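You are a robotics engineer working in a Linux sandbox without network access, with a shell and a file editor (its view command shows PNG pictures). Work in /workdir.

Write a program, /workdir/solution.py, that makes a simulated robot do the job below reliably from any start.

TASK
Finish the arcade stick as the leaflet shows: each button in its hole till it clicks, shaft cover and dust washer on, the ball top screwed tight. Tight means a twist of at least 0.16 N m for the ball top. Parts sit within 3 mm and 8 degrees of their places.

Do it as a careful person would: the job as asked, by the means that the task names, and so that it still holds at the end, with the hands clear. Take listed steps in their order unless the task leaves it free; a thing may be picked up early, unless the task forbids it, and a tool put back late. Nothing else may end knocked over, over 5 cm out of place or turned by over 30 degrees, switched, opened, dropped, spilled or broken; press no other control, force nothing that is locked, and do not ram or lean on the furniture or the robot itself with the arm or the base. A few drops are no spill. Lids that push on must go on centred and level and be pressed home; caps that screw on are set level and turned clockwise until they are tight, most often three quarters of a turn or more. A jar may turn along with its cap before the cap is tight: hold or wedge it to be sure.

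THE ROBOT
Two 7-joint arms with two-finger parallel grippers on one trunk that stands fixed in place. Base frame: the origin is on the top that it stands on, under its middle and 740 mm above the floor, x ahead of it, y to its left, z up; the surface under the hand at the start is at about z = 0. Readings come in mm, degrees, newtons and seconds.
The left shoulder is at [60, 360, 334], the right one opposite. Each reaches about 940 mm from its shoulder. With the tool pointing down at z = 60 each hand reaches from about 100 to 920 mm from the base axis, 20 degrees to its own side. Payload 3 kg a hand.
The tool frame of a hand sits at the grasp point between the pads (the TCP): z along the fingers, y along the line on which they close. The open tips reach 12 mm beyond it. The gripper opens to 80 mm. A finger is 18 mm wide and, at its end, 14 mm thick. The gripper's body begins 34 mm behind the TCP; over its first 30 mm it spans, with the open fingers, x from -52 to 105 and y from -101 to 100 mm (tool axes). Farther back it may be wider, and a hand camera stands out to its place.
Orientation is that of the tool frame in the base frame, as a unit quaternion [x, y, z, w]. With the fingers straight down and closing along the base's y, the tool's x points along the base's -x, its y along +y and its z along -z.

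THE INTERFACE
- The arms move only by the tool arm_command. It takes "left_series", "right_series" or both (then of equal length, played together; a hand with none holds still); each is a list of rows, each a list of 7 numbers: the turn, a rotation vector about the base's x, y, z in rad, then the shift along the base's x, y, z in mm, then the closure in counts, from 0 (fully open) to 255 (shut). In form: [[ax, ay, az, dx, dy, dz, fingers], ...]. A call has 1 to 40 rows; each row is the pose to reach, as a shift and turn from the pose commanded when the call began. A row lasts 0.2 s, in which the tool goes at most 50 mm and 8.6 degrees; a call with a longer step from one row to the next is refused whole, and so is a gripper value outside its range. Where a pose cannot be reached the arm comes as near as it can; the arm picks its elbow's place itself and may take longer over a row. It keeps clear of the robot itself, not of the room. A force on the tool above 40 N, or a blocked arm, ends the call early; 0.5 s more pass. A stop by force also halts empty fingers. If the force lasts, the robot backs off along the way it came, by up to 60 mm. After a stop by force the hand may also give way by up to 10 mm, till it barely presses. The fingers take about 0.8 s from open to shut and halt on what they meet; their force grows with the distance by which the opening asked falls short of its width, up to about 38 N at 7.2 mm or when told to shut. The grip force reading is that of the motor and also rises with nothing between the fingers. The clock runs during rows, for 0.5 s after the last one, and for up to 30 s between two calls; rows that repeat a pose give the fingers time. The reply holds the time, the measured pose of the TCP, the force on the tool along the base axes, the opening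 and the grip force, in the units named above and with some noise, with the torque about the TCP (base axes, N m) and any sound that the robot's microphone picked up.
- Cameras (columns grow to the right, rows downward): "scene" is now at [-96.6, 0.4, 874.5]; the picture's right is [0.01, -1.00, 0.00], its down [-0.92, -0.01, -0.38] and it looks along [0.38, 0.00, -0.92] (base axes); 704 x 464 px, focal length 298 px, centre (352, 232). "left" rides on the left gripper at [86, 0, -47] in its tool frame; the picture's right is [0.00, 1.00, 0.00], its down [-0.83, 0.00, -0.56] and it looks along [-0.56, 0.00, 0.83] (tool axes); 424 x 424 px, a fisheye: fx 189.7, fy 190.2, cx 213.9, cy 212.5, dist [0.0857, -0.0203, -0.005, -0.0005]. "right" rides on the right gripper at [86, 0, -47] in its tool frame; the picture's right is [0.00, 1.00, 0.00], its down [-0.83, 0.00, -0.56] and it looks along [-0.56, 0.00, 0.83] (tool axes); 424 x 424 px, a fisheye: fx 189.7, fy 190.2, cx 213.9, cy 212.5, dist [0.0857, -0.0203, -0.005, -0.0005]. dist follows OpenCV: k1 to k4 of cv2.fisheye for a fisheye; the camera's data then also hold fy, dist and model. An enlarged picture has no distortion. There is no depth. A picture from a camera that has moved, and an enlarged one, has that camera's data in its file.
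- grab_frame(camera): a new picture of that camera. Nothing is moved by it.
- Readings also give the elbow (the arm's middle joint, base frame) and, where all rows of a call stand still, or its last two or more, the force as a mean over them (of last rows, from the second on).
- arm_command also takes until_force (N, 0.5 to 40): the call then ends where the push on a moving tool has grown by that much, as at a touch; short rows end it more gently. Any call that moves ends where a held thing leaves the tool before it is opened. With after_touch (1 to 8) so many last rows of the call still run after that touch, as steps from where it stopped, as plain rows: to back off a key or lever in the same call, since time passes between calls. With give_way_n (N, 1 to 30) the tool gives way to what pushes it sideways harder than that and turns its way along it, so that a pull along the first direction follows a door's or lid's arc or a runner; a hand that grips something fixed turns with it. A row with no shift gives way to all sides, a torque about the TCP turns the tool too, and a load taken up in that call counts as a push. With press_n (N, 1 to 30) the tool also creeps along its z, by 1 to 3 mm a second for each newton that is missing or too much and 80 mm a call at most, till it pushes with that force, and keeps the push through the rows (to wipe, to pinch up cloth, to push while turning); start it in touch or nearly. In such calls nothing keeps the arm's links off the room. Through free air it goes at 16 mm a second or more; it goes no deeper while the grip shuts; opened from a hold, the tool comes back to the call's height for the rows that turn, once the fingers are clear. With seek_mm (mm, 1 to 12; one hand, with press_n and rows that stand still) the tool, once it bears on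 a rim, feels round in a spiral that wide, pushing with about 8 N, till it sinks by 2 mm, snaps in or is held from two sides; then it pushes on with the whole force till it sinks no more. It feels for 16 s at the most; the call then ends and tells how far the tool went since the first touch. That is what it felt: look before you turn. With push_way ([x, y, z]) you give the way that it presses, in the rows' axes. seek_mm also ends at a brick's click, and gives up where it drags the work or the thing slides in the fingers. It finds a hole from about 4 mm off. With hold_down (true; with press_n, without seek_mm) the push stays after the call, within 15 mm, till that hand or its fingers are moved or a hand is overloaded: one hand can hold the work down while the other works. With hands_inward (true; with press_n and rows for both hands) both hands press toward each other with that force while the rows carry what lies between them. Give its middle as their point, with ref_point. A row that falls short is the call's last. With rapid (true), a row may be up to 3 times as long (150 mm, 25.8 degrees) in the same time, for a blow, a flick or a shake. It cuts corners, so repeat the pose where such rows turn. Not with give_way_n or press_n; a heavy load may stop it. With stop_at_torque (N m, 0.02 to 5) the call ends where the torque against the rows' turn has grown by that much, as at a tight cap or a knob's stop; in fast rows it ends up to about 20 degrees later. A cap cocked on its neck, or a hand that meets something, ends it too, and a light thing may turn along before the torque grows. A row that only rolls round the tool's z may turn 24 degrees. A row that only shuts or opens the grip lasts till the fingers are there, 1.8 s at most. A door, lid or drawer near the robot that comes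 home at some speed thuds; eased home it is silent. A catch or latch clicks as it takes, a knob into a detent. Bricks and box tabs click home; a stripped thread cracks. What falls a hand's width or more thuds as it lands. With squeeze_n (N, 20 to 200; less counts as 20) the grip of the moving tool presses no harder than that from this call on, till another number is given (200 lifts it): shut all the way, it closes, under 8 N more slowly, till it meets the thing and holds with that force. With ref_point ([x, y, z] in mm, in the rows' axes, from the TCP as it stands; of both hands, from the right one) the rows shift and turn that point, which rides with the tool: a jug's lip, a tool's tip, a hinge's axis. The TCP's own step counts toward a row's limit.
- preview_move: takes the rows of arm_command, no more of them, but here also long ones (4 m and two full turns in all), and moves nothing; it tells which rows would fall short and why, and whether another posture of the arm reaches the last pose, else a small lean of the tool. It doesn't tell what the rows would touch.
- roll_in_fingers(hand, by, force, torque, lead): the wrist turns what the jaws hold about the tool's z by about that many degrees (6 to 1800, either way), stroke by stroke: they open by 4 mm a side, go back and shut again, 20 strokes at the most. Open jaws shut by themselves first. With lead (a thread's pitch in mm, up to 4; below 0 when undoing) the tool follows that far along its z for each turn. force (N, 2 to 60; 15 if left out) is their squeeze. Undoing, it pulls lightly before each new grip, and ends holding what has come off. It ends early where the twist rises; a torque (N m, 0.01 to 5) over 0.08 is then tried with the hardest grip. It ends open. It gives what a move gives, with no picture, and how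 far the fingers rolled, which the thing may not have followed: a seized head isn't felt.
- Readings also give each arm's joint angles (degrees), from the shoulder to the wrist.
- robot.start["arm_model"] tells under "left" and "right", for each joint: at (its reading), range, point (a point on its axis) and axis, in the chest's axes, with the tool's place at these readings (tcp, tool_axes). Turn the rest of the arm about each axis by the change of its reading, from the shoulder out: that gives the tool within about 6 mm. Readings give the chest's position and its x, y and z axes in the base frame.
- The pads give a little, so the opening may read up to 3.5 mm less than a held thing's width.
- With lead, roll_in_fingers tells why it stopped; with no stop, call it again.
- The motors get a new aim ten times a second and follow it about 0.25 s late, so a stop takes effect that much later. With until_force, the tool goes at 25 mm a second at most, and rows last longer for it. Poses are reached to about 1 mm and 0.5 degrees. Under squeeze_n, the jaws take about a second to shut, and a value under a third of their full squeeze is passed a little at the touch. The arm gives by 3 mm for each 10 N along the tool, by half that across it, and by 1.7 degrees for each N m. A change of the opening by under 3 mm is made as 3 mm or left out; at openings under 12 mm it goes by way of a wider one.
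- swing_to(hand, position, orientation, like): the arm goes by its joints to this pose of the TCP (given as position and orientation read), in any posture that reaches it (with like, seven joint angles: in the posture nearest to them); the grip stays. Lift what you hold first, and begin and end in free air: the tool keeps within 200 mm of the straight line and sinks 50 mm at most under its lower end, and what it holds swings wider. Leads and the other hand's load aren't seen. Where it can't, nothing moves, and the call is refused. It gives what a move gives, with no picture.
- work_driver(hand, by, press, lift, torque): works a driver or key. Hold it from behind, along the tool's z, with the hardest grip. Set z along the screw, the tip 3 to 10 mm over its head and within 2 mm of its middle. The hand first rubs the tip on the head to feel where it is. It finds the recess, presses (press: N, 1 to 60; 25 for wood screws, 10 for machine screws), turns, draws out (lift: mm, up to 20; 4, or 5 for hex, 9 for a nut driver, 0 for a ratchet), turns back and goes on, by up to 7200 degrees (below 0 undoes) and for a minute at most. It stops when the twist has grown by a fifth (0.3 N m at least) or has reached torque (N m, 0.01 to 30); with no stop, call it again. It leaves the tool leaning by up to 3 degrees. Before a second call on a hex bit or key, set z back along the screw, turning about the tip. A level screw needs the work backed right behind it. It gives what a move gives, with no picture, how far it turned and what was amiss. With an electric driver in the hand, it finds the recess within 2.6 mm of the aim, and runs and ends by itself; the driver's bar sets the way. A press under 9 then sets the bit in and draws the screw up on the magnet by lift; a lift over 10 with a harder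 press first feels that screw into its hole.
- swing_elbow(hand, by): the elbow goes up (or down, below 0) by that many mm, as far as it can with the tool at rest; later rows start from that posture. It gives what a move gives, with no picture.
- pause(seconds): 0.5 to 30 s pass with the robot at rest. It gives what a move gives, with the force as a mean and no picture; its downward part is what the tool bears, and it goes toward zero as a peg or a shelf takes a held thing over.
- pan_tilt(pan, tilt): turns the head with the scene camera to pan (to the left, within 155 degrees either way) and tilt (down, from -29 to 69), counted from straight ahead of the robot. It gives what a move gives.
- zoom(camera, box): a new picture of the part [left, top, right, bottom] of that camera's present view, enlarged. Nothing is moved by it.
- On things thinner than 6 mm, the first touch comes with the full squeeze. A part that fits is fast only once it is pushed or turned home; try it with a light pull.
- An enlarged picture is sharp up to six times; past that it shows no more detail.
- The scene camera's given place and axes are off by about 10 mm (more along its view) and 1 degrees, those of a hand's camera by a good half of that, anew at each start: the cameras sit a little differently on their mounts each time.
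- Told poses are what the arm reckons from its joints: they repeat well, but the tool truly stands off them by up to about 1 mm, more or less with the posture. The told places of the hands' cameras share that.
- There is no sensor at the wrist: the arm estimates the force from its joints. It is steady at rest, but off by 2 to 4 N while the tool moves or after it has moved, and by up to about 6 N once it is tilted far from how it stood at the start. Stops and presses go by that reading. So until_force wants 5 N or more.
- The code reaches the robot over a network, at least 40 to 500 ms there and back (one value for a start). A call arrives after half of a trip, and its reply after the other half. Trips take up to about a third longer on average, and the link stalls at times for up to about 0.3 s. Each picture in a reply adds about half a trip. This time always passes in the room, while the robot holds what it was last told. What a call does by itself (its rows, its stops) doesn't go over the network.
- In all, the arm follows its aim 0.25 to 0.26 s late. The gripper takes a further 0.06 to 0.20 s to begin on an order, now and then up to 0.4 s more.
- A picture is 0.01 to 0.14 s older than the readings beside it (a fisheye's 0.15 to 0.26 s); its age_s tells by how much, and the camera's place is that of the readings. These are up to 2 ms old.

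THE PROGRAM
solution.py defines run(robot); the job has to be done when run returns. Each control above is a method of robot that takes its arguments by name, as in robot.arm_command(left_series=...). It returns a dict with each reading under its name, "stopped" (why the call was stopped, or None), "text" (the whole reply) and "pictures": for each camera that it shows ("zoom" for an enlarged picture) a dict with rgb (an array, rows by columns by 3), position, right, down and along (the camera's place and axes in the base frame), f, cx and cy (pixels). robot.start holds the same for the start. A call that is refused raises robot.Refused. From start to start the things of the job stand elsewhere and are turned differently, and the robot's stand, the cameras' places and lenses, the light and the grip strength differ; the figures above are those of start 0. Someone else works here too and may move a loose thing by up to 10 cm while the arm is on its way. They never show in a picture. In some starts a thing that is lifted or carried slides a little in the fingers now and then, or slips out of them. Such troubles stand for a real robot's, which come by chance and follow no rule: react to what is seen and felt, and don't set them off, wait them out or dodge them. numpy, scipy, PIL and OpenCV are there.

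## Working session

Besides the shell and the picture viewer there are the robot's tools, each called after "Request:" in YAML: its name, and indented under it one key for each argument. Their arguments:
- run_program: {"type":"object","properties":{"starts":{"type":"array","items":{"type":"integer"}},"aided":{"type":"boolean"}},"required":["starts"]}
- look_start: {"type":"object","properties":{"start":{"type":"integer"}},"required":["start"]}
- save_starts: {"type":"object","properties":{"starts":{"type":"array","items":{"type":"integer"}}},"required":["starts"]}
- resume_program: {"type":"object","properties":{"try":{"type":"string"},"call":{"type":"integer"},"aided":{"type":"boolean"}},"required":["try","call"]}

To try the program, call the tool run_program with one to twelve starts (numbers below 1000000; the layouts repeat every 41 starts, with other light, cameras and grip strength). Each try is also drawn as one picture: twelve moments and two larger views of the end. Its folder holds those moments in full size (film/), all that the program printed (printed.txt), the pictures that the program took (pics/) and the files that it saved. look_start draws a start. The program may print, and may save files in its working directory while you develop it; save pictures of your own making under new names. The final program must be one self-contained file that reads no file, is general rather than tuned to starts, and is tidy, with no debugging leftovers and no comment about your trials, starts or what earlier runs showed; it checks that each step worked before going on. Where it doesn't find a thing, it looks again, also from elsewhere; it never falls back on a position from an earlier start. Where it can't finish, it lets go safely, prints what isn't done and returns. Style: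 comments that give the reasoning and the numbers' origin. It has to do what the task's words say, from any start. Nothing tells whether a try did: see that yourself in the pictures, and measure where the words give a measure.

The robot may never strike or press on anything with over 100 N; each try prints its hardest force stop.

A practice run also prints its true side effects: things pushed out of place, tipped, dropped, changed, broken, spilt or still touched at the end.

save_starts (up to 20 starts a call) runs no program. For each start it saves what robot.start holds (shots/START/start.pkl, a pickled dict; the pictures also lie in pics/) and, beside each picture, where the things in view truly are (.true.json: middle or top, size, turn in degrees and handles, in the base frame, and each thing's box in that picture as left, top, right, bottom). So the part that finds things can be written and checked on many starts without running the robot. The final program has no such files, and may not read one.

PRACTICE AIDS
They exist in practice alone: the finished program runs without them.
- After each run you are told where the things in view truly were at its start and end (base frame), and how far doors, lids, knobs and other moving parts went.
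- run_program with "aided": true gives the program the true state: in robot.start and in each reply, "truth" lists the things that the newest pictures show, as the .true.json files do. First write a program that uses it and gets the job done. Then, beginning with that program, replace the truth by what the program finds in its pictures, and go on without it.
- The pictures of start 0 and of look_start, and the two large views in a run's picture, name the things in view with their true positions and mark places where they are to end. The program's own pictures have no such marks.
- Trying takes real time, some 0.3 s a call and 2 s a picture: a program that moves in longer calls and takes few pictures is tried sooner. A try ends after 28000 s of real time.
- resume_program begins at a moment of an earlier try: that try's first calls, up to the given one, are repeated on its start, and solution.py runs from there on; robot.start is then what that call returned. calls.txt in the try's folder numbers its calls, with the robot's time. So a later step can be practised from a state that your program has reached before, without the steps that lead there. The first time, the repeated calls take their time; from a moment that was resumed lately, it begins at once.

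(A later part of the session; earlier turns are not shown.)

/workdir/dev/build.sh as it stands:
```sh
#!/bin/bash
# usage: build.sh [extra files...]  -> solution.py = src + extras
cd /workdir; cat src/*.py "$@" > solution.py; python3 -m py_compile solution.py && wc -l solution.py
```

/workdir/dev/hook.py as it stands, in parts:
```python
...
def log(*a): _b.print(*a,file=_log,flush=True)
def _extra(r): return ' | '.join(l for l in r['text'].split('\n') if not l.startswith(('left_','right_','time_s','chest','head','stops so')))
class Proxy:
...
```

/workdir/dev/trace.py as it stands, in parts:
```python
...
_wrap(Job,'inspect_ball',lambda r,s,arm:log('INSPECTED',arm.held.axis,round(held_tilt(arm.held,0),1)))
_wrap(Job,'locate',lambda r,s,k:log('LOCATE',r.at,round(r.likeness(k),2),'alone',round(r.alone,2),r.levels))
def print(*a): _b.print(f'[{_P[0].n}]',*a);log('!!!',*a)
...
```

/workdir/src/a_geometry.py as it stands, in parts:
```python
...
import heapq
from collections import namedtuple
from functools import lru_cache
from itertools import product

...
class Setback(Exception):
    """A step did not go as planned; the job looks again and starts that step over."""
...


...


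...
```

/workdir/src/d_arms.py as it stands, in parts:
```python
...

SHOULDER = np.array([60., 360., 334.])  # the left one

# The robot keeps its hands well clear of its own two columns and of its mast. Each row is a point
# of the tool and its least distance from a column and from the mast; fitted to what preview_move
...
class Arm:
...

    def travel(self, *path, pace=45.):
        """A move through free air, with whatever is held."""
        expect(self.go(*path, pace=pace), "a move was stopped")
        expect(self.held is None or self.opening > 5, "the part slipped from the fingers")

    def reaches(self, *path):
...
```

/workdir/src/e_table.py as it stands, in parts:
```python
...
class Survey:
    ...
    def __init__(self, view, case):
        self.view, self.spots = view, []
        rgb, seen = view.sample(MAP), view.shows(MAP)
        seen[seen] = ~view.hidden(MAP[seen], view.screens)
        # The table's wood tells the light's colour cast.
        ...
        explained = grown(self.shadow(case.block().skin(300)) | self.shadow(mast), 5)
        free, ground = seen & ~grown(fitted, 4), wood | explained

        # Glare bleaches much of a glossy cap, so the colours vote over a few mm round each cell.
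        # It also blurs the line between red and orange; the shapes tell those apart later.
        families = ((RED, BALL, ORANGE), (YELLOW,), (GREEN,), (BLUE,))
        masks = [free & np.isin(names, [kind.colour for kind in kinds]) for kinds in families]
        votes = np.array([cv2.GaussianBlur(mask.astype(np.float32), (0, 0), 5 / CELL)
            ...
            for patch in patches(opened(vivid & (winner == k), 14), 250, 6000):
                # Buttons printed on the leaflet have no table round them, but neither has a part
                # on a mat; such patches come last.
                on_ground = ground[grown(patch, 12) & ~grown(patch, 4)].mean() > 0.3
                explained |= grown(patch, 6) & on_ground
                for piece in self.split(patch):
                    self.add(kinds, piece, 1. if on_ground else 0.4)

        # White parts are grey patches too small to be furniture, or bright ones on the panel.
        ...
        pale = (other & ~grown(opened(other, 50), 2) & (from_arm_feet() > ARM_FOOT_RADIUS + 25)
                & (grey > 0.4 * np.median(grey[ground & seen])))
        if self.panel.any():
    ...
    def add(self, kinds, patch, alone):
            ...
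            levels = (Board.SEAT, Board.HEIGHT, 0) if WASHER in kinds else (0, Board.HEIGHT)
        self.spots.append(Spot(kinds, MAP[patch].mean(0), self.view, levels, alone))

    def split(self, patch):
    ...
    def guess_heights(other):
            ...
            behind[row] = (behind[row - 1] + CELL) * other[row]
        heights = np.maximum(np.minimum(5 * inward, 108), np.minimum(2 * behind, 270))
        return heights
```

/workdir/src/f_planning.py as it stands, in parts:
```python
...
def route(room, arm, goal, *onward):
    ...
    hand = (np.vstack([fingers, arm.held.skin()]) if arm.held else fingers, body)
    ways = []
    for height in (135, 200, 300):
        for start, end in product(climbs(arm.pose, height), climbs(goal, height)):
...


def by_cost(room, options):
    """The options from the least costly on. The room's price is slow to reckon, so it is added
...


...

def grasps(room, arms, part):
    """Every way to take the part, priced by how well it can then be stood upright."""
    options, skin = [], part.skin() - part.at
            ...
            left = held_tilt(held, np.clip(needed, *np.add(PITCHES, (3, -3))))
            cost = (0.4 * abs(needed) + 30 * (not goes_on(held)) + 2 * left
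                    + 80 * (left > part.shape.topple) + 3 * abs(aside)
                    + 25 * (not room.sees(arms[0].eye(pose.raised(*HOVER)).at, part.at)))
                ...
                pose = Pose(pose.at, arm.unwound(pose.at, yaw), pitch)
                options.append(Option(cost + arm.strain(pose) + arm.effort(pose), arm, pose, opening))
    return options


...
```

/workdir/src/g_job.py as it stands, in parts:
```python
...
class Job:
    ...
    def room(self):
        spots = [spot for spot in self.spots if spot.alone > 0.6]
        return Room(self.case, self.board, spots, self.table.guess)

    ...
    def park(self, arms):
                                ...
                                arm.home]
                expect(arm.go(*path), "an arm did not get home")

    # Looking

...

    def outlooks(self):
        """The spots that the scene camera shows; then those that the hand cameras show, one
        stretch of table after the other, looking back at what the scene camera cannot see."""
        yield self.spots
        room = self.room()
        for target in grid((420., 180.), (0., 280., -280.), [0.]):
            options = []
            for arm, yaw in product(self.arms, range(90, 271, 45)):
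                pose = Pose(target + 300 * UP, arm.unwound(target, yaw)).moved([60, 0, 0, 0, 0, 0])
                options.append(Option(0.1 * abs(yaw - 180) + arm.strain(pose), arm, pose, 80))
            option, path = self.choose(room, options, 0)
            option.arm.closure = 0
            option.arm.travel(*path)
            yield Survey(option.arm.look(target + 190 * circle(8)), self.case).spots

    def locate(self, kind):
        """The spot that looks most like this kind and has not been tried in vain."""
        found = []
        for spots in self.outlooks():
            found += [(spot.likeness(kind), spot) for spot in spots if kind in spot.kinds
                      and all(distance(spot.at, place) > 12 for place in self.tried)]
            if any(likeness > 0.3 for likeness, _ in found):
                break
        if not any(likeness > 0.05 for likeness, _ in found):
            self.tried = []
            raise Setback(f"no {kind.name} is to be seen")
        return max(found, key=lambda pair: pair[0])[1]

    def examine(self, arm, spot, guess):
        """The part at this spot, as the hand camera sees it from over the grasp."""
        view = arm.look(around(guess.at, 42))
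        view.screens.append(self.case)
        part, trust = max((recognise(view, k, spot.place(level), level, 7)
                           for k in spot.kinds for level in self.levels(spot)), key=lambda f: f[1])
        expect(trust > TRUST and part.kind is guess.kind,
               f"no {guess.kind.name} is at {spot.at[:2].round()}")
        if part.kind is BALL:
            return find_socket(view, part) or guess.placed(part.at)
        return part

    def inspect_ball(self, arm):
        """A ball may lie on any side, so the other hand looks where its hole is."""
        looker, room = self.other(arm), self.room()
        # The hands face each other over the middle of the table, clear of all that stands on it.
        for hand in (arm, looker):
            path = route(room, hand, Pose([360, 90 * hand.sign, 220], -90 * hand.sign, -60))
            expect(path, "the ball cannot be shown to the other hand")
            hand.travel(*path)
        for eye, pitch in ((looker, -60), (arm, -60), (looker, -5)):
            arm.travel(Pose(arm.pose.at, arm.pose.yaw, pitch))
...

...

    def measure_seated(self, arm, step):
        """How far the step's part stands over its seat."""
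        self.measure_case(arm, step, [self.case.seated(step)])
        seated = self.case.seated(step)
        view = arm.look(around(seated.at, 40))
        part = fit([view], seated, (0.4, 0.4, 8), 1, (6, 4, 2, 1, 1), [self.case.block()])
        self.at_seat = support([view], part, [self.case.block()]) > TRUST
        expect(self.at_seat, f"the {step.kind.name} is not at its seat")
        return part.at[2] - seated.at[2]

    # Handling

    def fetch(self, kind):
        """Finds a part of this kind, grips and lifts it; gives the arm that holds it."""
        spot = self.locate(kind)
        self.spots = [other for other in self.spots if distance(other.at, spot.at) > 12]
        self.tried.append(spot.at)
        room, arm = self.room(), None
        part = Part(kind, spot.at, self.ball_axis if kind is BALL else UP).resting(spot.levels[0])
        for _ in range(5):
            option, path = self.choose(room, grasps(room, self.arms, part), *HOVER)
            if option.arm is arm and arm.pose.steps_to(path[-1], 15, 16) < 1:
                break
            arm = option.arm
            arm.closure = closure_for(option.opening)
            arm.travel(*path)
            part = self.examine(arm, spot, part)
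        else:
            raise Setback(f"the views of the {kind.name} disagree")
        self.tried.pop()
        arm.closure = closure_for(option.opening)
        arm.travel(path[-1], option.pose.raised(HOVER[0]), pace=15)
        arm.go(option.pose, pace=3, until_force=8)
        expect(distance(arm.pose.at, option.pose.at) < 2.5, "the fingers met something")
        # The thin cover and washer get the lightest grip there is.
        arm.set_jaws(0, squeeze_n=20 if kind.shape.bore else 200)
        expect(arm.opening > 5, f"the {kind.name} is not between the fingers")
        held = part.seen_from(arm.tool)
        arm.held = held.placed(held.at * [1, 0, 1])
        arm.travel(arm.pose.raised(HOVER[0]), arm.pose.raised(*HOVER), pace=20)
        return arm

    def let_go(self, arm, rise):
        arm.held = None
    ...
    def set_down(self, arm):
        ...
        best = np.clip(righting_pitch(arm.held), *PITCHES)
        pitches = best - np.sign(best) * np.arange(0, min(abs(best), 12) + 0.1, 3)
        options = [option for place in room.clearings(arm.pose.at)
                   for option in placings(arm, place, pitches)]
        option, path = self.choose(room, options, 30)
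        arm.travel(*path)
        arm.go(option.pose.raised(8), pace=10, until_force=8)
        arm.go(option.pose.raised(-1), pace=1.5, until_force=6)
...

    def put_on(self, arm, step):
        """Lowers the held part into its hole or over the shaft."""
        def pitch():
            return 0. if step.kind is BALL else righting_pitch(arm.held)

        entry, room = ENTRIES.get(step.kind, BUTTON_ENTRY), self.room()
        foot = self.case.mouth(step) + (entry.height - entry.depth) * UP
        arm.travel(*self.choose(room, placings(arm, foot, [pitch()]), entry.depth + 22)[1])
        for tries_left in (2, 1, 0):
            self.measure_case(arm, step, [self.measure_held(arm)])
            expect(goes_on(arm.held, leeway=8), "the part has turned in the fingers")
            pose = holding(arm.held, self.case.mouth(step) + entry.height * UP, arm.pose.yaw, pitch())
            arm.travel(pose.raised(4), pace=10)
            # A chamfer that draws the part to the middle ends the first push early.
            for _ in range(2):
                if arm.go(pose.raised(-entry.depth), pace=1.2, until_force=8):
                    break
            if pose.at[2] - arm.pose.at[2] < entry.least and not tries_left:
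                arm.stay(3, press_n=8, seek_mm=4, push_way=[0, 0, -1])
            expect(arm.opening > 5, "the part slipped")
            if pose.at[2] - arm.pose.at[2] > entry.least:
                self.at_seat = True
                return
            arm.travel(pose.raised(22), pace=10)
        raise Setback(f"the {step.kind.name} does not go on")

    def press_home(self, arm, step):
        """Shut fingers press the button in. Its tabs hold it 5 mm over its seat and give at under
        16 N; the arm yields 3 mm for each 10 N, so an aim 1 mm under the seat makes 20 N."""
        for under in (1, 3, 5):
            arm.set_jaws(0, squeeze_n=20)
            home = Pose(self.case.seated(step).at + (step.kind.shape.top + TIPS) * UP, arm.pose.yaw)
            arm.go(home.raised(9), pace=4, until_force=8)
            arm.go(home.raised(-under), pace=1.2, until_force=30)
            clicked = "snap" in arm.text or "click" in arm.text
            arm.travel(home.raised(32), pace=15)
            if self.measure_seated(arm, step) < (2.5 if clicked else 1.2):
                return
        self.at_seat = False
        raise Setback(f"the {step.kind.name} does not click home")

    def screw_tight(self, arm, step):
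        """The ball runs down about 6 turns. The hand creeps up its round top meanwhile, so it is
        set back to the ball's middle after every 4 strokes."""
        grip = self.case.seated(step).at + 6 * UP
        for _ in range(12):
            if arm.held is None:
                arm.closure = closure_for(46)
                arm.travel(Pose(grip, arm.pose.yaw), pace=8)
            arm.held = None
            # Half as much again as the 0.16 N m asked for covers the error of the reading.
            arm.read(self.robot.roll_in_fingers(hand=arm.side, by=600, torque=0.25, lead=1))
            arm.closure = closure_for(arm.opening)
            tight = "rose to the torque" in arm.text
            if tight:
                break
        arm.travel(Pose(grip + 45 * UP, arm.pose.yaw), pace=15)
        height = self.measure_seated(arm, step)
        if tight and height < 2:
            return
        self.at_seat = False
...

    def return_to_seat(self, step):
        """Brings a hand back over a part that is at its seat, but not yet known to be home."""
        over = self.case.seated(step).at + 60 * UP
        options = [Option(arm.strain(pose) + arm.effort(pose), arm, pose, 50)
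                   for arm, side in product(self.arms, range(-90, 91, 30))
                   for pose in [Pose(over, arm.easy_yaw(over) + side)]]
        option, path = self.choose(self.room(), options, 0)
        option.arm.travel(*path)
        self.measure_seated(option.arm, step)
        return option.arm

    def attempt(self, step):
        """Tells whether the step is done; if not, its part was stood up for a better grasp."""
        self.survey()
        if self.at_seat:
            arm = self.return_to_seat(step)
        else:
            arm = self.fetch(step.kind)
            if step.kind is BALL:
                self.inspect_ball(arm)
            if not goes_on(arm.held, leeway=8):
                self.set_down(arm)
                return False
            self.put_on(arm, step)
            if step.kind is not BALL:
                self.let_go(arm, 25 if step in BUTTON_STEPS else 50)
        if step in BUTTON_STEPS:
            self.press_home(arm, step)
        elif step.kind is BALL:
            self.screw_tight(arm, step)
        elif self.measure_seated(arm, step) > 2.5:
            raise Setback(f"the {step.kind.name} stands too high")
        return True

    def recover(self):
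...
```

```bash
cd /workdir; cp -r src /tmp/src_before_022; python3 - <<'E'
import re
def sub(f,a,b):
    s=open(f).read();assert s.count(a)==1,(f,a,s.count(a));open(f,'w').write(s.replace(a,b))
f='src/a_geometry.py'
sub(f,"from collections import namedtuple\n","from collections import namedtuple\nfrom contextlib import suppress\n")

f='src/d_arms.py'
sub(f,'''SHOULDER = np.array([60., 360., 334.])  # the left one
''','''SHOULDER = np.array([60., 360., 334.])  # the left one
HOME_JOINTS = [-48., -28., 0., 136., 0., 72., -28.]  # of a parked arm with its elbow straight up
''')
sub(f,'''    def travel(self, *path, pace=45.):
        """A move through free air, with whatever is held."""
        expect(self.go(*path, pace=pace), "a move was stopped")
        expect(self.held is None or self.opening > 5, "the part slipped from the fingers")
''','''    def travel(self, *path, **options):
        """A move through free air, with whatever is held."""
        clear = self.go(*path, **options)
        expect(self.held is None or self.opening > 5, "the part slipped from the fingers")
        expect(clear, "a move was stopped")

    def follow(self, route):
        """The last leg of a route leads down among the things, so it ends at a touch."""
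        self.travel(*route[:-1])
        self.travel(route[-1], pace=25, until_force=12)

    def untangle(self):
        """The arm picks its elbow's place itself and drifts into postures that reach less."""
        if np.abs(np.subtract(self.joints, HOME_JOINTS)).max() > 30:
            with suppress(self.robot.Refused):
                self.read(self.robot.swing_to(
                    hand=self.side, position=self.home.at.tolist(), like=HOME_JOINTS,
                    orientation=Rotation.from_matrix(self.home.axes).as_quat().tolist()))
''')

f='src/e_table.py'
sub(f,'''        free, ground = seen & ~grown(fitted, 4), wood | explained
''','''        free, light = seen & ~grown(fitted, 4), np.median(grey[seen & (wood | explained)])
        ground = wood | explained | grown(opened(seen & (grey < 0.5 * light), 100), 6)  # or a mat
''')
sub(f,'''        families = ((RED, BALL, ORANGE), (YELLOW,), (GREEN,), (BLUE,))
''','''        families = ((RED, BALL, ORANGE), (YELLOW,), (GREEN,), (BLUE,))
''')
sub(f,'''                # Buttons printed on the leaflet have no table round them, but neither has a part
                # on a mat; such patches come last.
                on_ground = ground[grown(patch, 12) & ~grown(patch, 4)].mean() > 0.3
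                explained |= grown(patch, 6) & on_ground
                for piece in self.split(patch):
                    self.add(kinds, piece, 1. if on_ground else 0.4)
''','''                # Buttons printed on the leaflet have no ground round them.
                if ground[grown(patch, 12) & ~grown(patch, 4)].mean() > 0.3:
                    explained |= grown(patch, 6)
                    for piece in self.split(patch):
                        self.add(kinds, piece, 1.)
''')
sub(f,'''                & (grey > 0.4 * np.median(grey[ground & seen])))''','''                & (grey > 0.4 * light))''')
sub(f,'''        self.view, self.spots = view, []
''','''        self.view, self.spots = view, []
        self.loose = {step.kind for step in STEPS if step not in case.done}
''')
sub(f,'''        self.spots.append(Spot(kinds, MAP[patch].mean(0), self.view, levels, alone))
''','''        kinds = [kind for kind in kinds if kind in self.loose]
        if kinds:
            self.spots.append(Spot(kinds, MAP[patch].mean(0), self.view, levels, alone))
''')
sub(f,'''        heights = np.maximum(np.minimum(5 * inward, 108), np.minimum(2 * behind, 270))
        return heights
''','''        return np.maximum(np.minimum(5 * inward, 108), np.minimum(2 * behind, 270))
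''')

f='src/f_planning.py'
s=open(f).read()
a=s.index("    ways = []\n");b=s.index("def by_cost")
s=s[:a]+'''
    def price(path):
        # Straight up from where the hand stands is always free.
        legs = path if distance(path[0].at[:2], arm.pose.at[:2]) < 1 else [arm.pose, *path]
        poses = [a.toward(b, share) for a, b in zip(legs, legs[1:])
                 for share in np.linspace(0, 1, int(a.steps_to(b, 20, 10)) + 2)]
        risk = max(room.risk(arm, pose.raised(-10), hand) for pose in poses)
        strain = np.mean(np.sort([arm.strain(pose) for pose in poses])[-5:])
        return risk + strain + path[-2].at[2] / 20 + 2 * len(path)

    direct = [[start, end, goal] for height in (135, 200, 300)
              for start, end in product(climbs(arm.pose, height), climbs(goal, height))]
    by_lane = [[start, *(Pose([LANE_X, *pose.at[1:]], pose.yaw) for pose in (start, end)), end, goal]
               for start, end, _ in direct]
    ways = [way for paths in (direct, by_lane)
            for way in sorted(zip(map(price, paths), paths), key=lambda way: way[0])[:3]]
    for cost, path in sorted(ways, key=lambda way: way[0]):
        if cost < BARRED and arm.reaches(*path, *onward):
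            return path
    return None


'''+s[b:]
open(f,'w').write(s)
sub(f,'''def grasps(room, arms, part):
    """Every way to take the part, priced by how well it can then be stood upright."""''','''def grasps(room, arms, part, inertia):
    """Every way to take the part, priced by how well it can then be stood upright; inertia weighs
    the way there."""''')
sub(f,'''            cost = (0.4 * abs(needed) + 30 * (not goes_on(held)) + 2 * left
                    + 80 * (left > part.shape.topple) + 3 * abs(aside)''','''            cost = (0.4 * abs(needed) + 30 * (not goes_on(held)) + 3 * abs(aside)
                    + 2 * max(0., left - part.shape.topple / 2) + 80 * (left > part.shape.topple)''')
sub(f,'''                options.append(Option(cost + arm.strain(pose) + arm.effort(pose), arm, pose, opening))''','''                options.append(Option(cost + arm.strain(pose) + inertia * arm.effort(pose),
                                      arm, pose, opening))''')
E
grep -n "" src/g_job.py | sed -n 1,20p
```

```text
1:
2:
3:# ------------------------------------------------------------------------------------- the job
4:
5:TRUST = 0.45  # the least support of a fit that is acted on; a wrong one gets about 0.3
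6:ATTEMPTS = 12 # for one step; each regrasp and each slip uses one up
7:
8:# How a part goes on: where its foot meets the case (over the panel), how far it is lowered from
9:# there, and how far it must have gone to be surely in its hole or over the shaft.
10:Entry = namedtuple("Entry", "height depth least")
11:ENTRIES = {COVER: Entry(37, 37, 22), WASHER: Entry(37, 31, 22), BALL: Entry(37, 9, 2)}
12:BUTTON_ENTRY = Entry(0, 7, 3)
13:
14:
15:class Job:
16:    def __init__(self, robot):
17:        self.robot, self.scene = robot, Camera(robot, "scene")
18:        self.arms = [Arm(robot, side) for side in ("left", "right")]
19:        self.done, self.case, self.board, self.table = [], None, None, None
20:        self.spots = []
```

```bash
cd /workdir; python3 - <<'E'
def sub(f,a,b):
    s=open(f).read();assert s.count(a)==1,(f,a,s.count(a));open(f,'w').write(s.replace(a,b))
def meth(f,name,new):
    s=open(f).read();a=s.index(f"    def {name}(");b=s.index("\n\n    ",a)
    while not s[b+6:b+10] in ("def ","# Ha","# Lo","# Mo","@pro","@sta"): b=s.index("\n\n    ",b+1)
    open(f,'w').write(s[:a]+new.strip('\n')+s[b:])
f='src/g_job.py'
sub(f,"ATTEMPTS = 12 #","ATTEMPTS = 12  #")
sub(f,'''                expect(arm.go(*path), "an arm did not get home")
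''','''                expect(arm.go(*path), "an arm did not get home")
                arm.untangle()
''')
sub(f,'''        spots = [spot for spot in self.spots if spot.alone > 0.6]
''','''        spots = [spot for spot in self.spots if spot.alone > 0.6]
''')
meth(f,'outlooks','''
    def outlooks(self):
        """The spots that the scene camera shows; then those that the hand cameras show, one
        stretch of table after the other, looking back at what the scene camera cannot see."""
        yield self.spots
        room = self.room()
        for at in grid((490., 330.), (0., 280., -280.), [300.]):
            options = [Option(0.1 * abs(yaw - 180) + arm.strain(pose), arm, pose, 80)
                       for arm, yaw in product(self.arms, range(90, 271, 45))
                       for pose in [Pose(at, arm.unwound(at, yaw))]]
            with suppress(Setback):
                (_, arm, _, _), path = self.choose(room, options, 0)
                arm.closure = 0
                arm.travel(*path)
                view = arm.look(at_height(arm.pose.world([-110, 0, 0]), 0) + 210 * circle(8))
                yield Survey(view, self.case).spots
''')
meth(f,'locate','''
    def locate(self, kind):
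        """The spot that looks most like this kind; each try there in vain halves its worth."""
        found = []
        for spots in self.outlooks():
            for spot in [spot for spot in spots if kind in spot.kinds]:
                misses = sum(distance(spot.at, place) < 12 for place in self.tried)
                found.append((spot.likeness(kind) * 0.5 ** misses, spot))
            if any(worth > 0.3 for worth, _ in found):
                break
        expect(any(worth > 0.02 for worth, _ in found), f"no {kind.name} is to be seen")
        return max(found, key=lambda pair: pair[0])[1]
''')
meth(f,'examine','''
    def examine(self, arm, spot, guess):
        """The part at this spot, as the hand camera sees it from over the grasp."""
        view = arm.look(around(guess.at, 42))
        view.screens.append(self.case)
        fits = [recognise(view, kind, spot.place(level), level, 7)
                for kind in spot.kinds for level in self.levels(spot)]
        # From straight above, ball and red button look alike; then the scene camera's word holds.
        part, trust = max(fits, key=lambda fit: fit[1] + 0.1 * (fit[0].kind is guess.kind))
        expect(trust > TRUST and part.kind is guess.kind,
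               f"no {guess.kind.name} is at {spot.at[:2].round()}")
        if part.kind is BALL:
            return find_socket(view, part) or guess.placed(part.at)
        return part
''')
sub(f,'''            path = route(room, hand, Pose([360, 90 * hand.sign, 220], -90 * hand.sign, -60))
            expect(path, "the ball cannot be shown to the other hand")
            hand.travel(*path)
''','''            pose = Pose([360, 90 * hand.sign, 220], -90 * hand.sign)
            path = route(room, hand, pose)
            expect(path, "the ball cannot be shown to the other hand")
            hand.travel(*path)
            with suppress(self.robot.Refused):  # a low elbow would leave the wrist no room to bend
                hand.read(self.robot.swing_elbow(hand=hand.side, by=300))
            hand.travel(Pose(pose.at, pose.yaw, -60))
''')
meth(f,'measure_seated','''
    def measure_seated(self, arm, step):
        """How far the step's part stands over its seat; infinite if it is not there."""
        seated = self.case.seated(step)
        self.measure_case(arm, step, [seated])
        seated, screens = self.case.seated(step), [self.case.block()]
        view = arm.look(around(seated.at, 40))
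        part = fit([view], seated, (0.4, 0.4, 8), 1, (6, 4, 2, 1, 1), screens)
        return part.at[2] - seated.at[2] if support([view], part, screens) > TRUST else np.inf
''')
meth(f,'fetch','''
    def fetch(self, kind):
        """Finds a part of this kind, grips and lifts it; gives the arm that holds it."""
        spot = self.locate(kind)
        self.spots = [other for other in self.spots if distance(other.at, spot.at) > 12]
        self.tried.append(spot.at)
        room, arm = self.room(), None
        part = Part(kind, spot.at, self.ball_axis if kind is BALL else UP).resting(spot.levels[0])
        # Each look may call for another grasp, but the hand grows ever less willing to move on.
        for inertia in (1, 5, 25, 125, 625):
            option, path = self.choose(room, grasps(room, self.arms, part, inertia), *HOVER)
            option.arm.closure = closure_for(option.opening)
            if option.arm is arm and arm.pose.steps_to(path[-1], 15, 16) < 1:
                break
            arm = option.arm
            arm.follow(path)
            part = self.examine(arm, spot, part)
        else:
            raise Setback(f"the views of the {kind.name} disagree")
        arm.travel(path[-1], option.pose.raised(HOVER[0]), pace=15)
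        arm.go(option.pose, pace=3, until_force=8)
        expect(distance(arm.pose.at, option.pose.at) < 2.5, "the fingers met something")
        # The thin cover and washer get the lightest grip there is.
        arm.set_jaws(0, squeeze_n=20 if kind.shape.bore else 200)
        expect(arm.opening > 5, f"the {kind.name} is not between the fingers")
        held = part.seen_from(arm.tool)
        arm.held = held.placed(held.at * [1, 0, 1])
        self.tried.pop()
        arm.travel(arm.pose.raised(HOVER[0]), arm.pose.raised(*HOVER), pace=20)
        return arm
''')
sub(f,'''        pitches = best - np.sign(best) * np.arange(0, min(abs(best), 12) + 0.1, 3)
''','''        pitches = [*(best - np.sign(best) * np.arange(0, min(abs(best), 13), 3)), 0]
''')
sub(f,'''        option, path = self.choose(room, options, 30)
        arm.travel(*path)
''','''        option, path = self.choose(room, options, 30)
        arm.follow(path)
''')
meth(f,'put_on','''
    def put_on(self, arm, step):
        """Lowers the held part into its hole or over the shaft."""
        def pitch():
            return 0. if step.kind is BALL else righting_pitch(arm.held)

        def entered():
            return rim.at[2] - arm.pose.at[2] > entry.least

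        entry, room = ENTRIES.get(step.kind, BUTTON_ENTRY), self.room()
        foot = self.case.mouth(step) + (entry.height - entry.depth) * UP
        arm.follow(self.choose(room, placings(arm, foot, [pitch()]), entry.depth + 22)[1])
        for _ in range(3):
            self.measure_case(arm, step, [self.measure_held(arm)])
            expect(goes_on(arm.held, leeway=8), "the part has turned in the fingers")
            rim = holding(arm.held, self.case.mouth(step) + entry.height * UP, arm.pose.yaw, pitch())
            arm.travel(rim.raised(4), pace=10)
            # A chamfer that draws the part to the middle ends the first push early.
            for _ in range(2):
                if arm.go(rim.raised(-entry.depth), pace=1.2, until_force=8):
                    break
            if not entered():
                arm.stay(3, press_n=8, seek_mm=3, push_way=[0, 0, -1])
            expect(arm.opening > 5, "the part slipped from the fingers")
            if entered():
                self.at_seat = True
                return
            arm.travel(rim.raised(22), pace=10)
        raise Setback(f"the {step.kind.name} does not go on")
''')
meth(f,'press_home','''
    def press_home(self, arm, step):
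        """Shut fingers press the button till it clicks; its tabs hold it only 1 mm too high, too
        little to see. They give at about 17 N, and the arm yields 3 mm for each 10 N."""
        home = Pose(self.case.seated(step).at + (step.kind.shape.top + TIPS) * UP, arm.pose.yaw)
        arm.set_jaws(0, squeeze_n=20)
        arm.go(home.raised(9), pace=4, until_force=8)
        for under in (6, 9):
            arm.go(home.raised(-under), pace=1., until_force=35)
            if "snap" in arm.text or "click" in arm.text:
                break
        arm.travel(home.raised(32), pace=15)
''')
meth(f,'screw_tight','''
    def screw_tight(self, arm, step):
        """The ball runs down about 6 turns. The hand creeps up its round top meanwhile, so it is
        set back to the ball's middle after every 4 strokes."""
        grip = self.case.seated(step).at + 6 * UP
        for _ in range(12):
            if arm.held is None:
                arm.closure = closure_for(46)
                arm.travel(Pose(grip, arm.pose.yaw), pace=8)
            arm.held = None
            # Half as much again as the 0.16 N m asked for covers the error of the reading.
            arm.read(self.robot.roll_in_fingers(hand=arm.side, by=600, torque=0.24, lead=1))
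            arm.closure = closure_for(arm.opening)
            tight = "rose to the torque" in arm.text
            if tight:
                break
        arm.travel(Pose(grip + 45 * UP, arm.pose.yaw), pace=15)
        expect(tight, "the ball top does not get tight")
''')
meth(f,'return_to_seat','''
    def return_to_seat(self, step):
        """Looks from several sides for a part that was let go at its seat. Gives the arm that
        then stands over it, or None if the part is gone."""
        over, room = self.case.seated(step).at + 60 * UP, self.room()
        for side in (0, -70, 70):
            options = [Option(abs(swerve) + arm.strain(pose) + arm.effort(pose), arm, pose, 50)
                       for arm, swerve in product(self.arms, (0, -30, 30))
                       for pose in [Pose(over, arm.easy_yaw(over) + side + swerve)]]
            (_, arm, _, _), path = self.choose(room, options, 0)
            arm.closure = closure_for(50)
            arm.follow(path)
            if self.measure_seated(arm, step) < np.inf:
                return arm
        self.at_seat = False
        return None
''')
meth(f,'attempt','''
    def attempt(self, step):
        """Tells whether the step is done; if not, its part was stood up for a better grasp."""
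        self.survey()
        arm = self.at_seat and self.return_to_seat(step)
        if not arm:
            arm = self.fetch(step.kind)
            if step.kind is BALL:
                self.inspect_ball(arm)
            if not goes_on(arm.held, leeway=8):
                self.set_down(arm)
                return False
            self.put_on(arm, step)
            if step.kind is not BALL:
                self.let_go(arm, 25 if step in BUTTON_STEPS else 50)
        if step in BUTTON_STEPS:
            self.press_home(arm, step)
        elif step.kind is BALL:
            self.screw_tight(arm, step)
        # The camera tells heights to about 1 mm.
        expect(self.measure_seated(arm, step) < 2.5, f"the {step.kind.name} is not in its seat")
        return True
''')
E
cat >> dev/trace.py <<'E'
E
sed -i "s/_wrap(Job,'locate'/_wrap(Arm,'untangle',lambda r,a:log('HOME',a.side,a.joints) if abs(a.joints[2])>40 else None)\n_wrap(Job,'locate'/" dev/trace.py
sed -i "s/ + 'joints allow'//; s/if not l.startswith(('left_','right_','time_s','chest','head','stops so'))/if not l.startswith(('left_','right_','time_s','chest','head','stops so','left joints allow','right joints allow'))/" dev/hook.py
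dev/build.sh dev/hook.py dev/trace.py; grep -n "def " src/g_job.py | wc -l
```

```text
1683 solution.py
30
```

Request:
run_program:
  starts: [0,6,17,14]
  aided: true

```text
start 0: the program ran to its end; ended at 828 s after 324 calls; force stops 4, the hardest at 40 N; side effects: none; picture: runs/022_start0/film.png
truly, at the start (base frame, mm): arcade stick case middle [320.0, -15.0, 45.0], turned -90.0 degrees; shaft cover middle [296.0, 224.0, 14.0], turned -127.0 degrees; dust washer middle [387.0, 227.0, 23.0], turned -93.0 degrees; large blue button middle [421.0, -183.0, 14.0], turned 77.0 degrees; large yellow button middle [450.0, -5.0, 14.0], turned -53.0 degrees; large red button middle [310.0, -309.0, 14.0], turned 80.0 degrees; large green button middle [100.0, -134.0, 14.0], turned -18.0 degrees; large red button middle [170.0, 7.0, 14.0], turned 39.0 degrees; large blue button middle [254.0, -249.0, 14.0], turned 54.0 degrees; small orange button middle [84.0, 91.0, 14.0], turned 175.0 degrees; ball top middle [170.0, 98.0, 16.0], turned 23.0 degrees; arcade stick leaflet middle [597.0, -45.0, 133.0], turned -87.0 degrees; hard drive middle [408.0, 317.0, 54.0], turned -90.0 degrees; hard drive middle [408.0, 355.0, 54.0], turned -90.0 degrees; hard drive middle [408.0, 393.0, 54.0], turned -90.0 degrees; hard drive middle [408.0, 431.0, 54.0], turned -90.0 degrees
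truly, at the end (base frame, mm): arcade stick case middle [320.0, -15.0, 45.0], turned -90.0 degrees; shaft cover middle [312.0, 63.0, 66.0], turned -127.0 degrees; dust washer middle [312.0, 62.0, 53.0], turned -91.0 degrees; large blue button middle [332.0, -27.0, 47.0], turned 92.0 degrees; large yellow button middle [344.0, -64.0, 47.0], turned -55.0 degrees; large red button middle [305.0, -62.0, 47.0], turned 81.0 degrees; large green button middle [293.0, -23.0, 47.0], turned -19.0 degrees; large red button middle [342.0, -101.0, 47.0], turned 39.0 degrees; large blue button middle [303.0, -101.0, 47.0], turned 56.0 degrees; small orange button middle [378.0, 7.0, 47.0], turned 100.0 degrees; ball top middle [312.0, 63.0, 97.0], turned 102.0 degrees; server frame middle [320.0, 635.0, 25.0], turned -90.0 degrees; drive spacer middle [465.0, 635.0, 10.0], turned -90.0 degrees; hard drive middle [408.0, 431.0, 54.0], turned -90.0 degrees; game server leaflet middle [619.0, 635.0, 133.0], turned -90.0 degrees; thumb nut middle [334.0, 431.0, 26.0], turned -90.0 degrees
[324] The arcade stick is finished.

start 6: the program ran to its end; ended at 1196 s after 472 calls; force stops 7, the hardest at 40 N; side effects: none; picture: runs/022_start6/film.png
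truly, at the start (base frame, mm): arcade stick case middle [270.0, 35.0, 45.0], turned -90.0 degrees; shaft cover middle [404.0, 174.0, 14.0], turned -5.0 degrees; dust washer middle [297.0, 283.0, 23.0], turned -89.0 degrees; large blue button middle [270.0, -175.0, 14.0], turned -177.0 degrees; large yellow button middle [219.0, 243.0, 14.0], turned 73.0 degrees; large red button middle [175.0, -196.0, 14.0], turned 117.0 degrees; large green button middle [148.0, 4.0, 14.0], turned 158.0 degrees; large red button middle [250.0, -290.0, 14.0], turned 152.0 degrees; large blue button middle [403.0, 2.0, 14.0], turned -49.0 degrees; small orange button middle [187.0, 308.0, 14.0], turned 112.0 degrees; ball top middle [421.0, 214.0, 16.0], turned 160.0 degrees; hard drive middle [358.0, 443.0, 54.0], turned -90.0 degrees; hard drive middle [358.0, 481.0, 54.0], turned -90.0 degrees; hard drive middle [358.0, 405.0, 54.0], turned -90.0 degrees; arcade stick leaflet middle [545.0, 42.0, 133.0], turned -89.0 degrees; hard drive middle [358.0, 367.0, 54.0], turned -90.0 degrees
truly, at the end (base frame, mm): arcade stick case middle [270.0, 35.0, 45.0], turned -90.0 degrees; shaft cover middle [262.0, 113.0, 66.0], turned 85.0 degrees; dust washer middle [262.0, 113.0, 53.0], turned -89.0 degrees; large blue button middle [253.0, -51.0, 47.0], turned -178.0 degrees; large yellow button middle [294.0, -14.0, 47.0], turned 73.0 degrees; large red button middle [255.0, -12.0, 47.0], turned 118.0 degrees; large green button middle [243.0, 27.0, 47.0], turned 157.0 degrees; large red button middle [292.0, -51.0, 47.0], turned 152.0 degrees; large blue button middle [282.0, 23.0, 47.0], turned -47.0 degrees; small orange button middle [328.0, 57.0, 47.0], turned 145.0 degrees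; ball top middle [262.0, 113.0, 97.0], turned 32.0 degrees; hard drive middle [358.0, 481.0, 54.0], turned -90.0 degrees; server frame middle [270.0, 685.0, 25.0], turned -90.0 degrees; game server leaflet middle [569.0, 685.0, 133.0], turned -90.0 degrees; drive spacer middle [415.0, 685.0, 10.0], turned -90.0 degrees; hard drive middle [358.0, 443.0, 54.0], turned -90.0 degrees
[472] The arcade stick is finished.

start 17: the program ran to its end; ended at 1206 s after 558 calls; force stops 3, the hardest at 40 N; side effects: none; picture: runs/022_start17/film.png
truly, at the start (base frame, mm): arcade stick case middle [270.0, -15.0, 45.0], turned -90.0 degrees; shaft cover middle [361.0, 271.0, 6.0], turned 19.0 degrees; dust washer middle [335.0, 224.0, 23.0], turned -77.0 degrees; large blue button middle [83.0, -165.0, 14.0], turned -116.0 degrees; large yellow button middle [242.0, 215.0, 14.0], turned -164.0 degrees; large red button middle [304.0, -315.0, 14.0], turned -24.0 degrees; large green button middle [414.0, -153.0, 14.0], turned 92.0 degrees; large red button middle [391.0, -213.0, 14.0], turned -100.0 degrees; large blue button middle [376.0, -358.0, 14.0], turned 57.0 degrees; small orange button middle [150.0, -209.0, 14.0], turned 161.0 degrees; ball top middle [414.0, 26.0, 16.0], turned -50.0 degrees; arcade stick leaflet middle [562.0, -10.0, 133.0], turned -90.0 degrees; hard drive middle [358.0, 317.0, 54.0], turned -90.0 degrees; hard drive middle [358.0, 355.0, 54.0], turned -90.0 degrees; hard drive middle [358.0, 393.0, 54.0], turned -90.0 degrees; peg board middle [361.0, 208.0, 13.0], turned -77.0 degrees
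truly, at the end (base frame, mm): arcade stick case middle [270.0, -15.0, 45.0], turned -90.0 degrees; shaft cover middle [361.0, 271.0, 6.0], turned 19.0 degrees; dust washer middle [335.0, 224.0, 23.0], turned -77.0 degrees; large blue button middle [282.0, -27.0, 47.0], turned -131.0 degrees; large yellow button middle [294.0, -64.0, 47.0], turned -164.0 degrees; large red button middle [255.0, -62.0, 47.0], turned -26.0 degrees; large green button middle [246.0, -24.0, 60.0], turned 94.0 degrees; large red button middle [292.0, -101.0, 47.0], turned -85.0 degrees; large blue button middle [253.0, -101.0, 47.0], turned 101.0 degrees; small orange button middle [150.0, -209.0, 14.0], turned 161.0 degrees; ball top middle [414.0, 26.0, 16.0], turned -50.0 degrees; server frame middle [270.0, 635.0, 25.0], turned -90.0 degrees; game server leaflet middle [569.0, 635.0, 133.0], turned -90.0 degrees; drive spacer middle [415.0, 635.0, 10.0], turned -90.0 degrees; hard drive middle [358.0, 431.0, 54.0], turned -90.0 degrees; thumb nut middle [284.0, 431.0, 26.0], turned -90.0 degrees
[220] Setback: no green button is at [ 415. -155.]
[251] Setback: the green button is not in its seat
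[275] Setback: no free way is in reach
[284] Setback: no free way is in reach
[319] Setback: no free way is in reach
[356] Setback: no free way is in reach
[392] Setback: no free way is in reach
[429] Setback: no free way is in reach
[461] Setback: no green button is to be seen
[492] Setback: no green button is to be seen
[523] Setback: no green button is to be seen
[554] Setback: no green button is to be seen
[558] Not done: green button, orange button, shaft cover, dust washer, ball top

start 14: the program ran to its end; ended at 1216 s after 499 calls; force stops 2, the hardest at 44 N; side effects: none; picture: runs/022_start14/film.png
truly, at the start (base frame, mm): arcade stick case middle [320.0, 35.0, 45.0], turned -90.0 degrees; shaft cover middle [193.0, 62.0, 14.0], turned -161.0 degrees; dust washer middle [343.0, 272.0, 23.0], turned -90.0 degrees; large blue button middle [448.0, 57.0, 14.0], turned -15.0 degrees; large yellow button middle [278.0, 234.0, 14.0], turned 110.0 degrees; large red button middle [442.0, -200.0, 14.0], turned 4.0 degrees; large green button middle [305.0, -202.0, 14.0], turned 117.0 degrees; large red button middle [121.0, -174.0, 14.0], turned -126.0 degrees; large blue button middle [130.0, -41.0, 14.0], turned -30.0 degrees; small orange button middle [462.0, 300.0, 14.0], turned -64.0 degrees; ball top middle [380.0, 184.0, 16.0], turned 0.0 degrees; hard drive middle [408.0, 443.0, 54.0], turned -90.0 degrees; hard drive middle [408.0, 405.0, 54.0], turned -90.0 degrees; hard drive middle [408.0, 481.0, 54.0], turned -90.0 degrees; hard drive middle [408.0, 367.0, 54.0], turned -90.0 degrees; arcade stick leaflet middle [584.0, 49.0, 133.0], turned -90.0 degrees
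truly, at the end (base frame, mm): arcade stick case middle [320.0, 35.0, 45.0], turned -90.0 degrees; shaft cover middle [312.0, 113.0, 66.0], turned -162.0 degrees; dust washer middle [313.0, 113.0, 53.0], turned -90.0 degrees; large blue button middle [303.0, -51.0, 47.0], turned -15.0 degrees; large yellow button middle [344.0, -14.0, 47.0], turned 110.0 degrees; large red button middle [342.0, -51.0, 47.0], turned 4.0 degrees; large green button middle [293.0, 27.0, 47.0], turned 119.0 degrees; large red button middle [305.0, -12.0, 47.0], turned -127.0 degrees; large blue button middle [332.0, 23.0, 47.0], turned 15.0 degrees; small orange button middle [378.0, 57.0, 47.0], turned -138.0 degrees; ball top middle [312.0, 113.0, 97.0], turned 129.0 degrees; server frame middle [320.0, 685.0, 25.0], turned -90.0 degrees; hard drive middle [408.0, 481.0, 54.0], turned -90.0 degrees; thumb nut middle [334.0, 481.0, 26.0], turned -90.0 degrees; drive spacer middle [465.0, 685.0, 10.0], turned -90.0 degrees; hard drive middle [408.0, 443.0, 54.0], turned -90.0 degrees
[190] Setback: the part slipped from the fingers
[220] Setback: the green button is not in its seat
[451] Setback: no ball top is at [ 332. -247.]
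[499] The arcade stick is finished.
```

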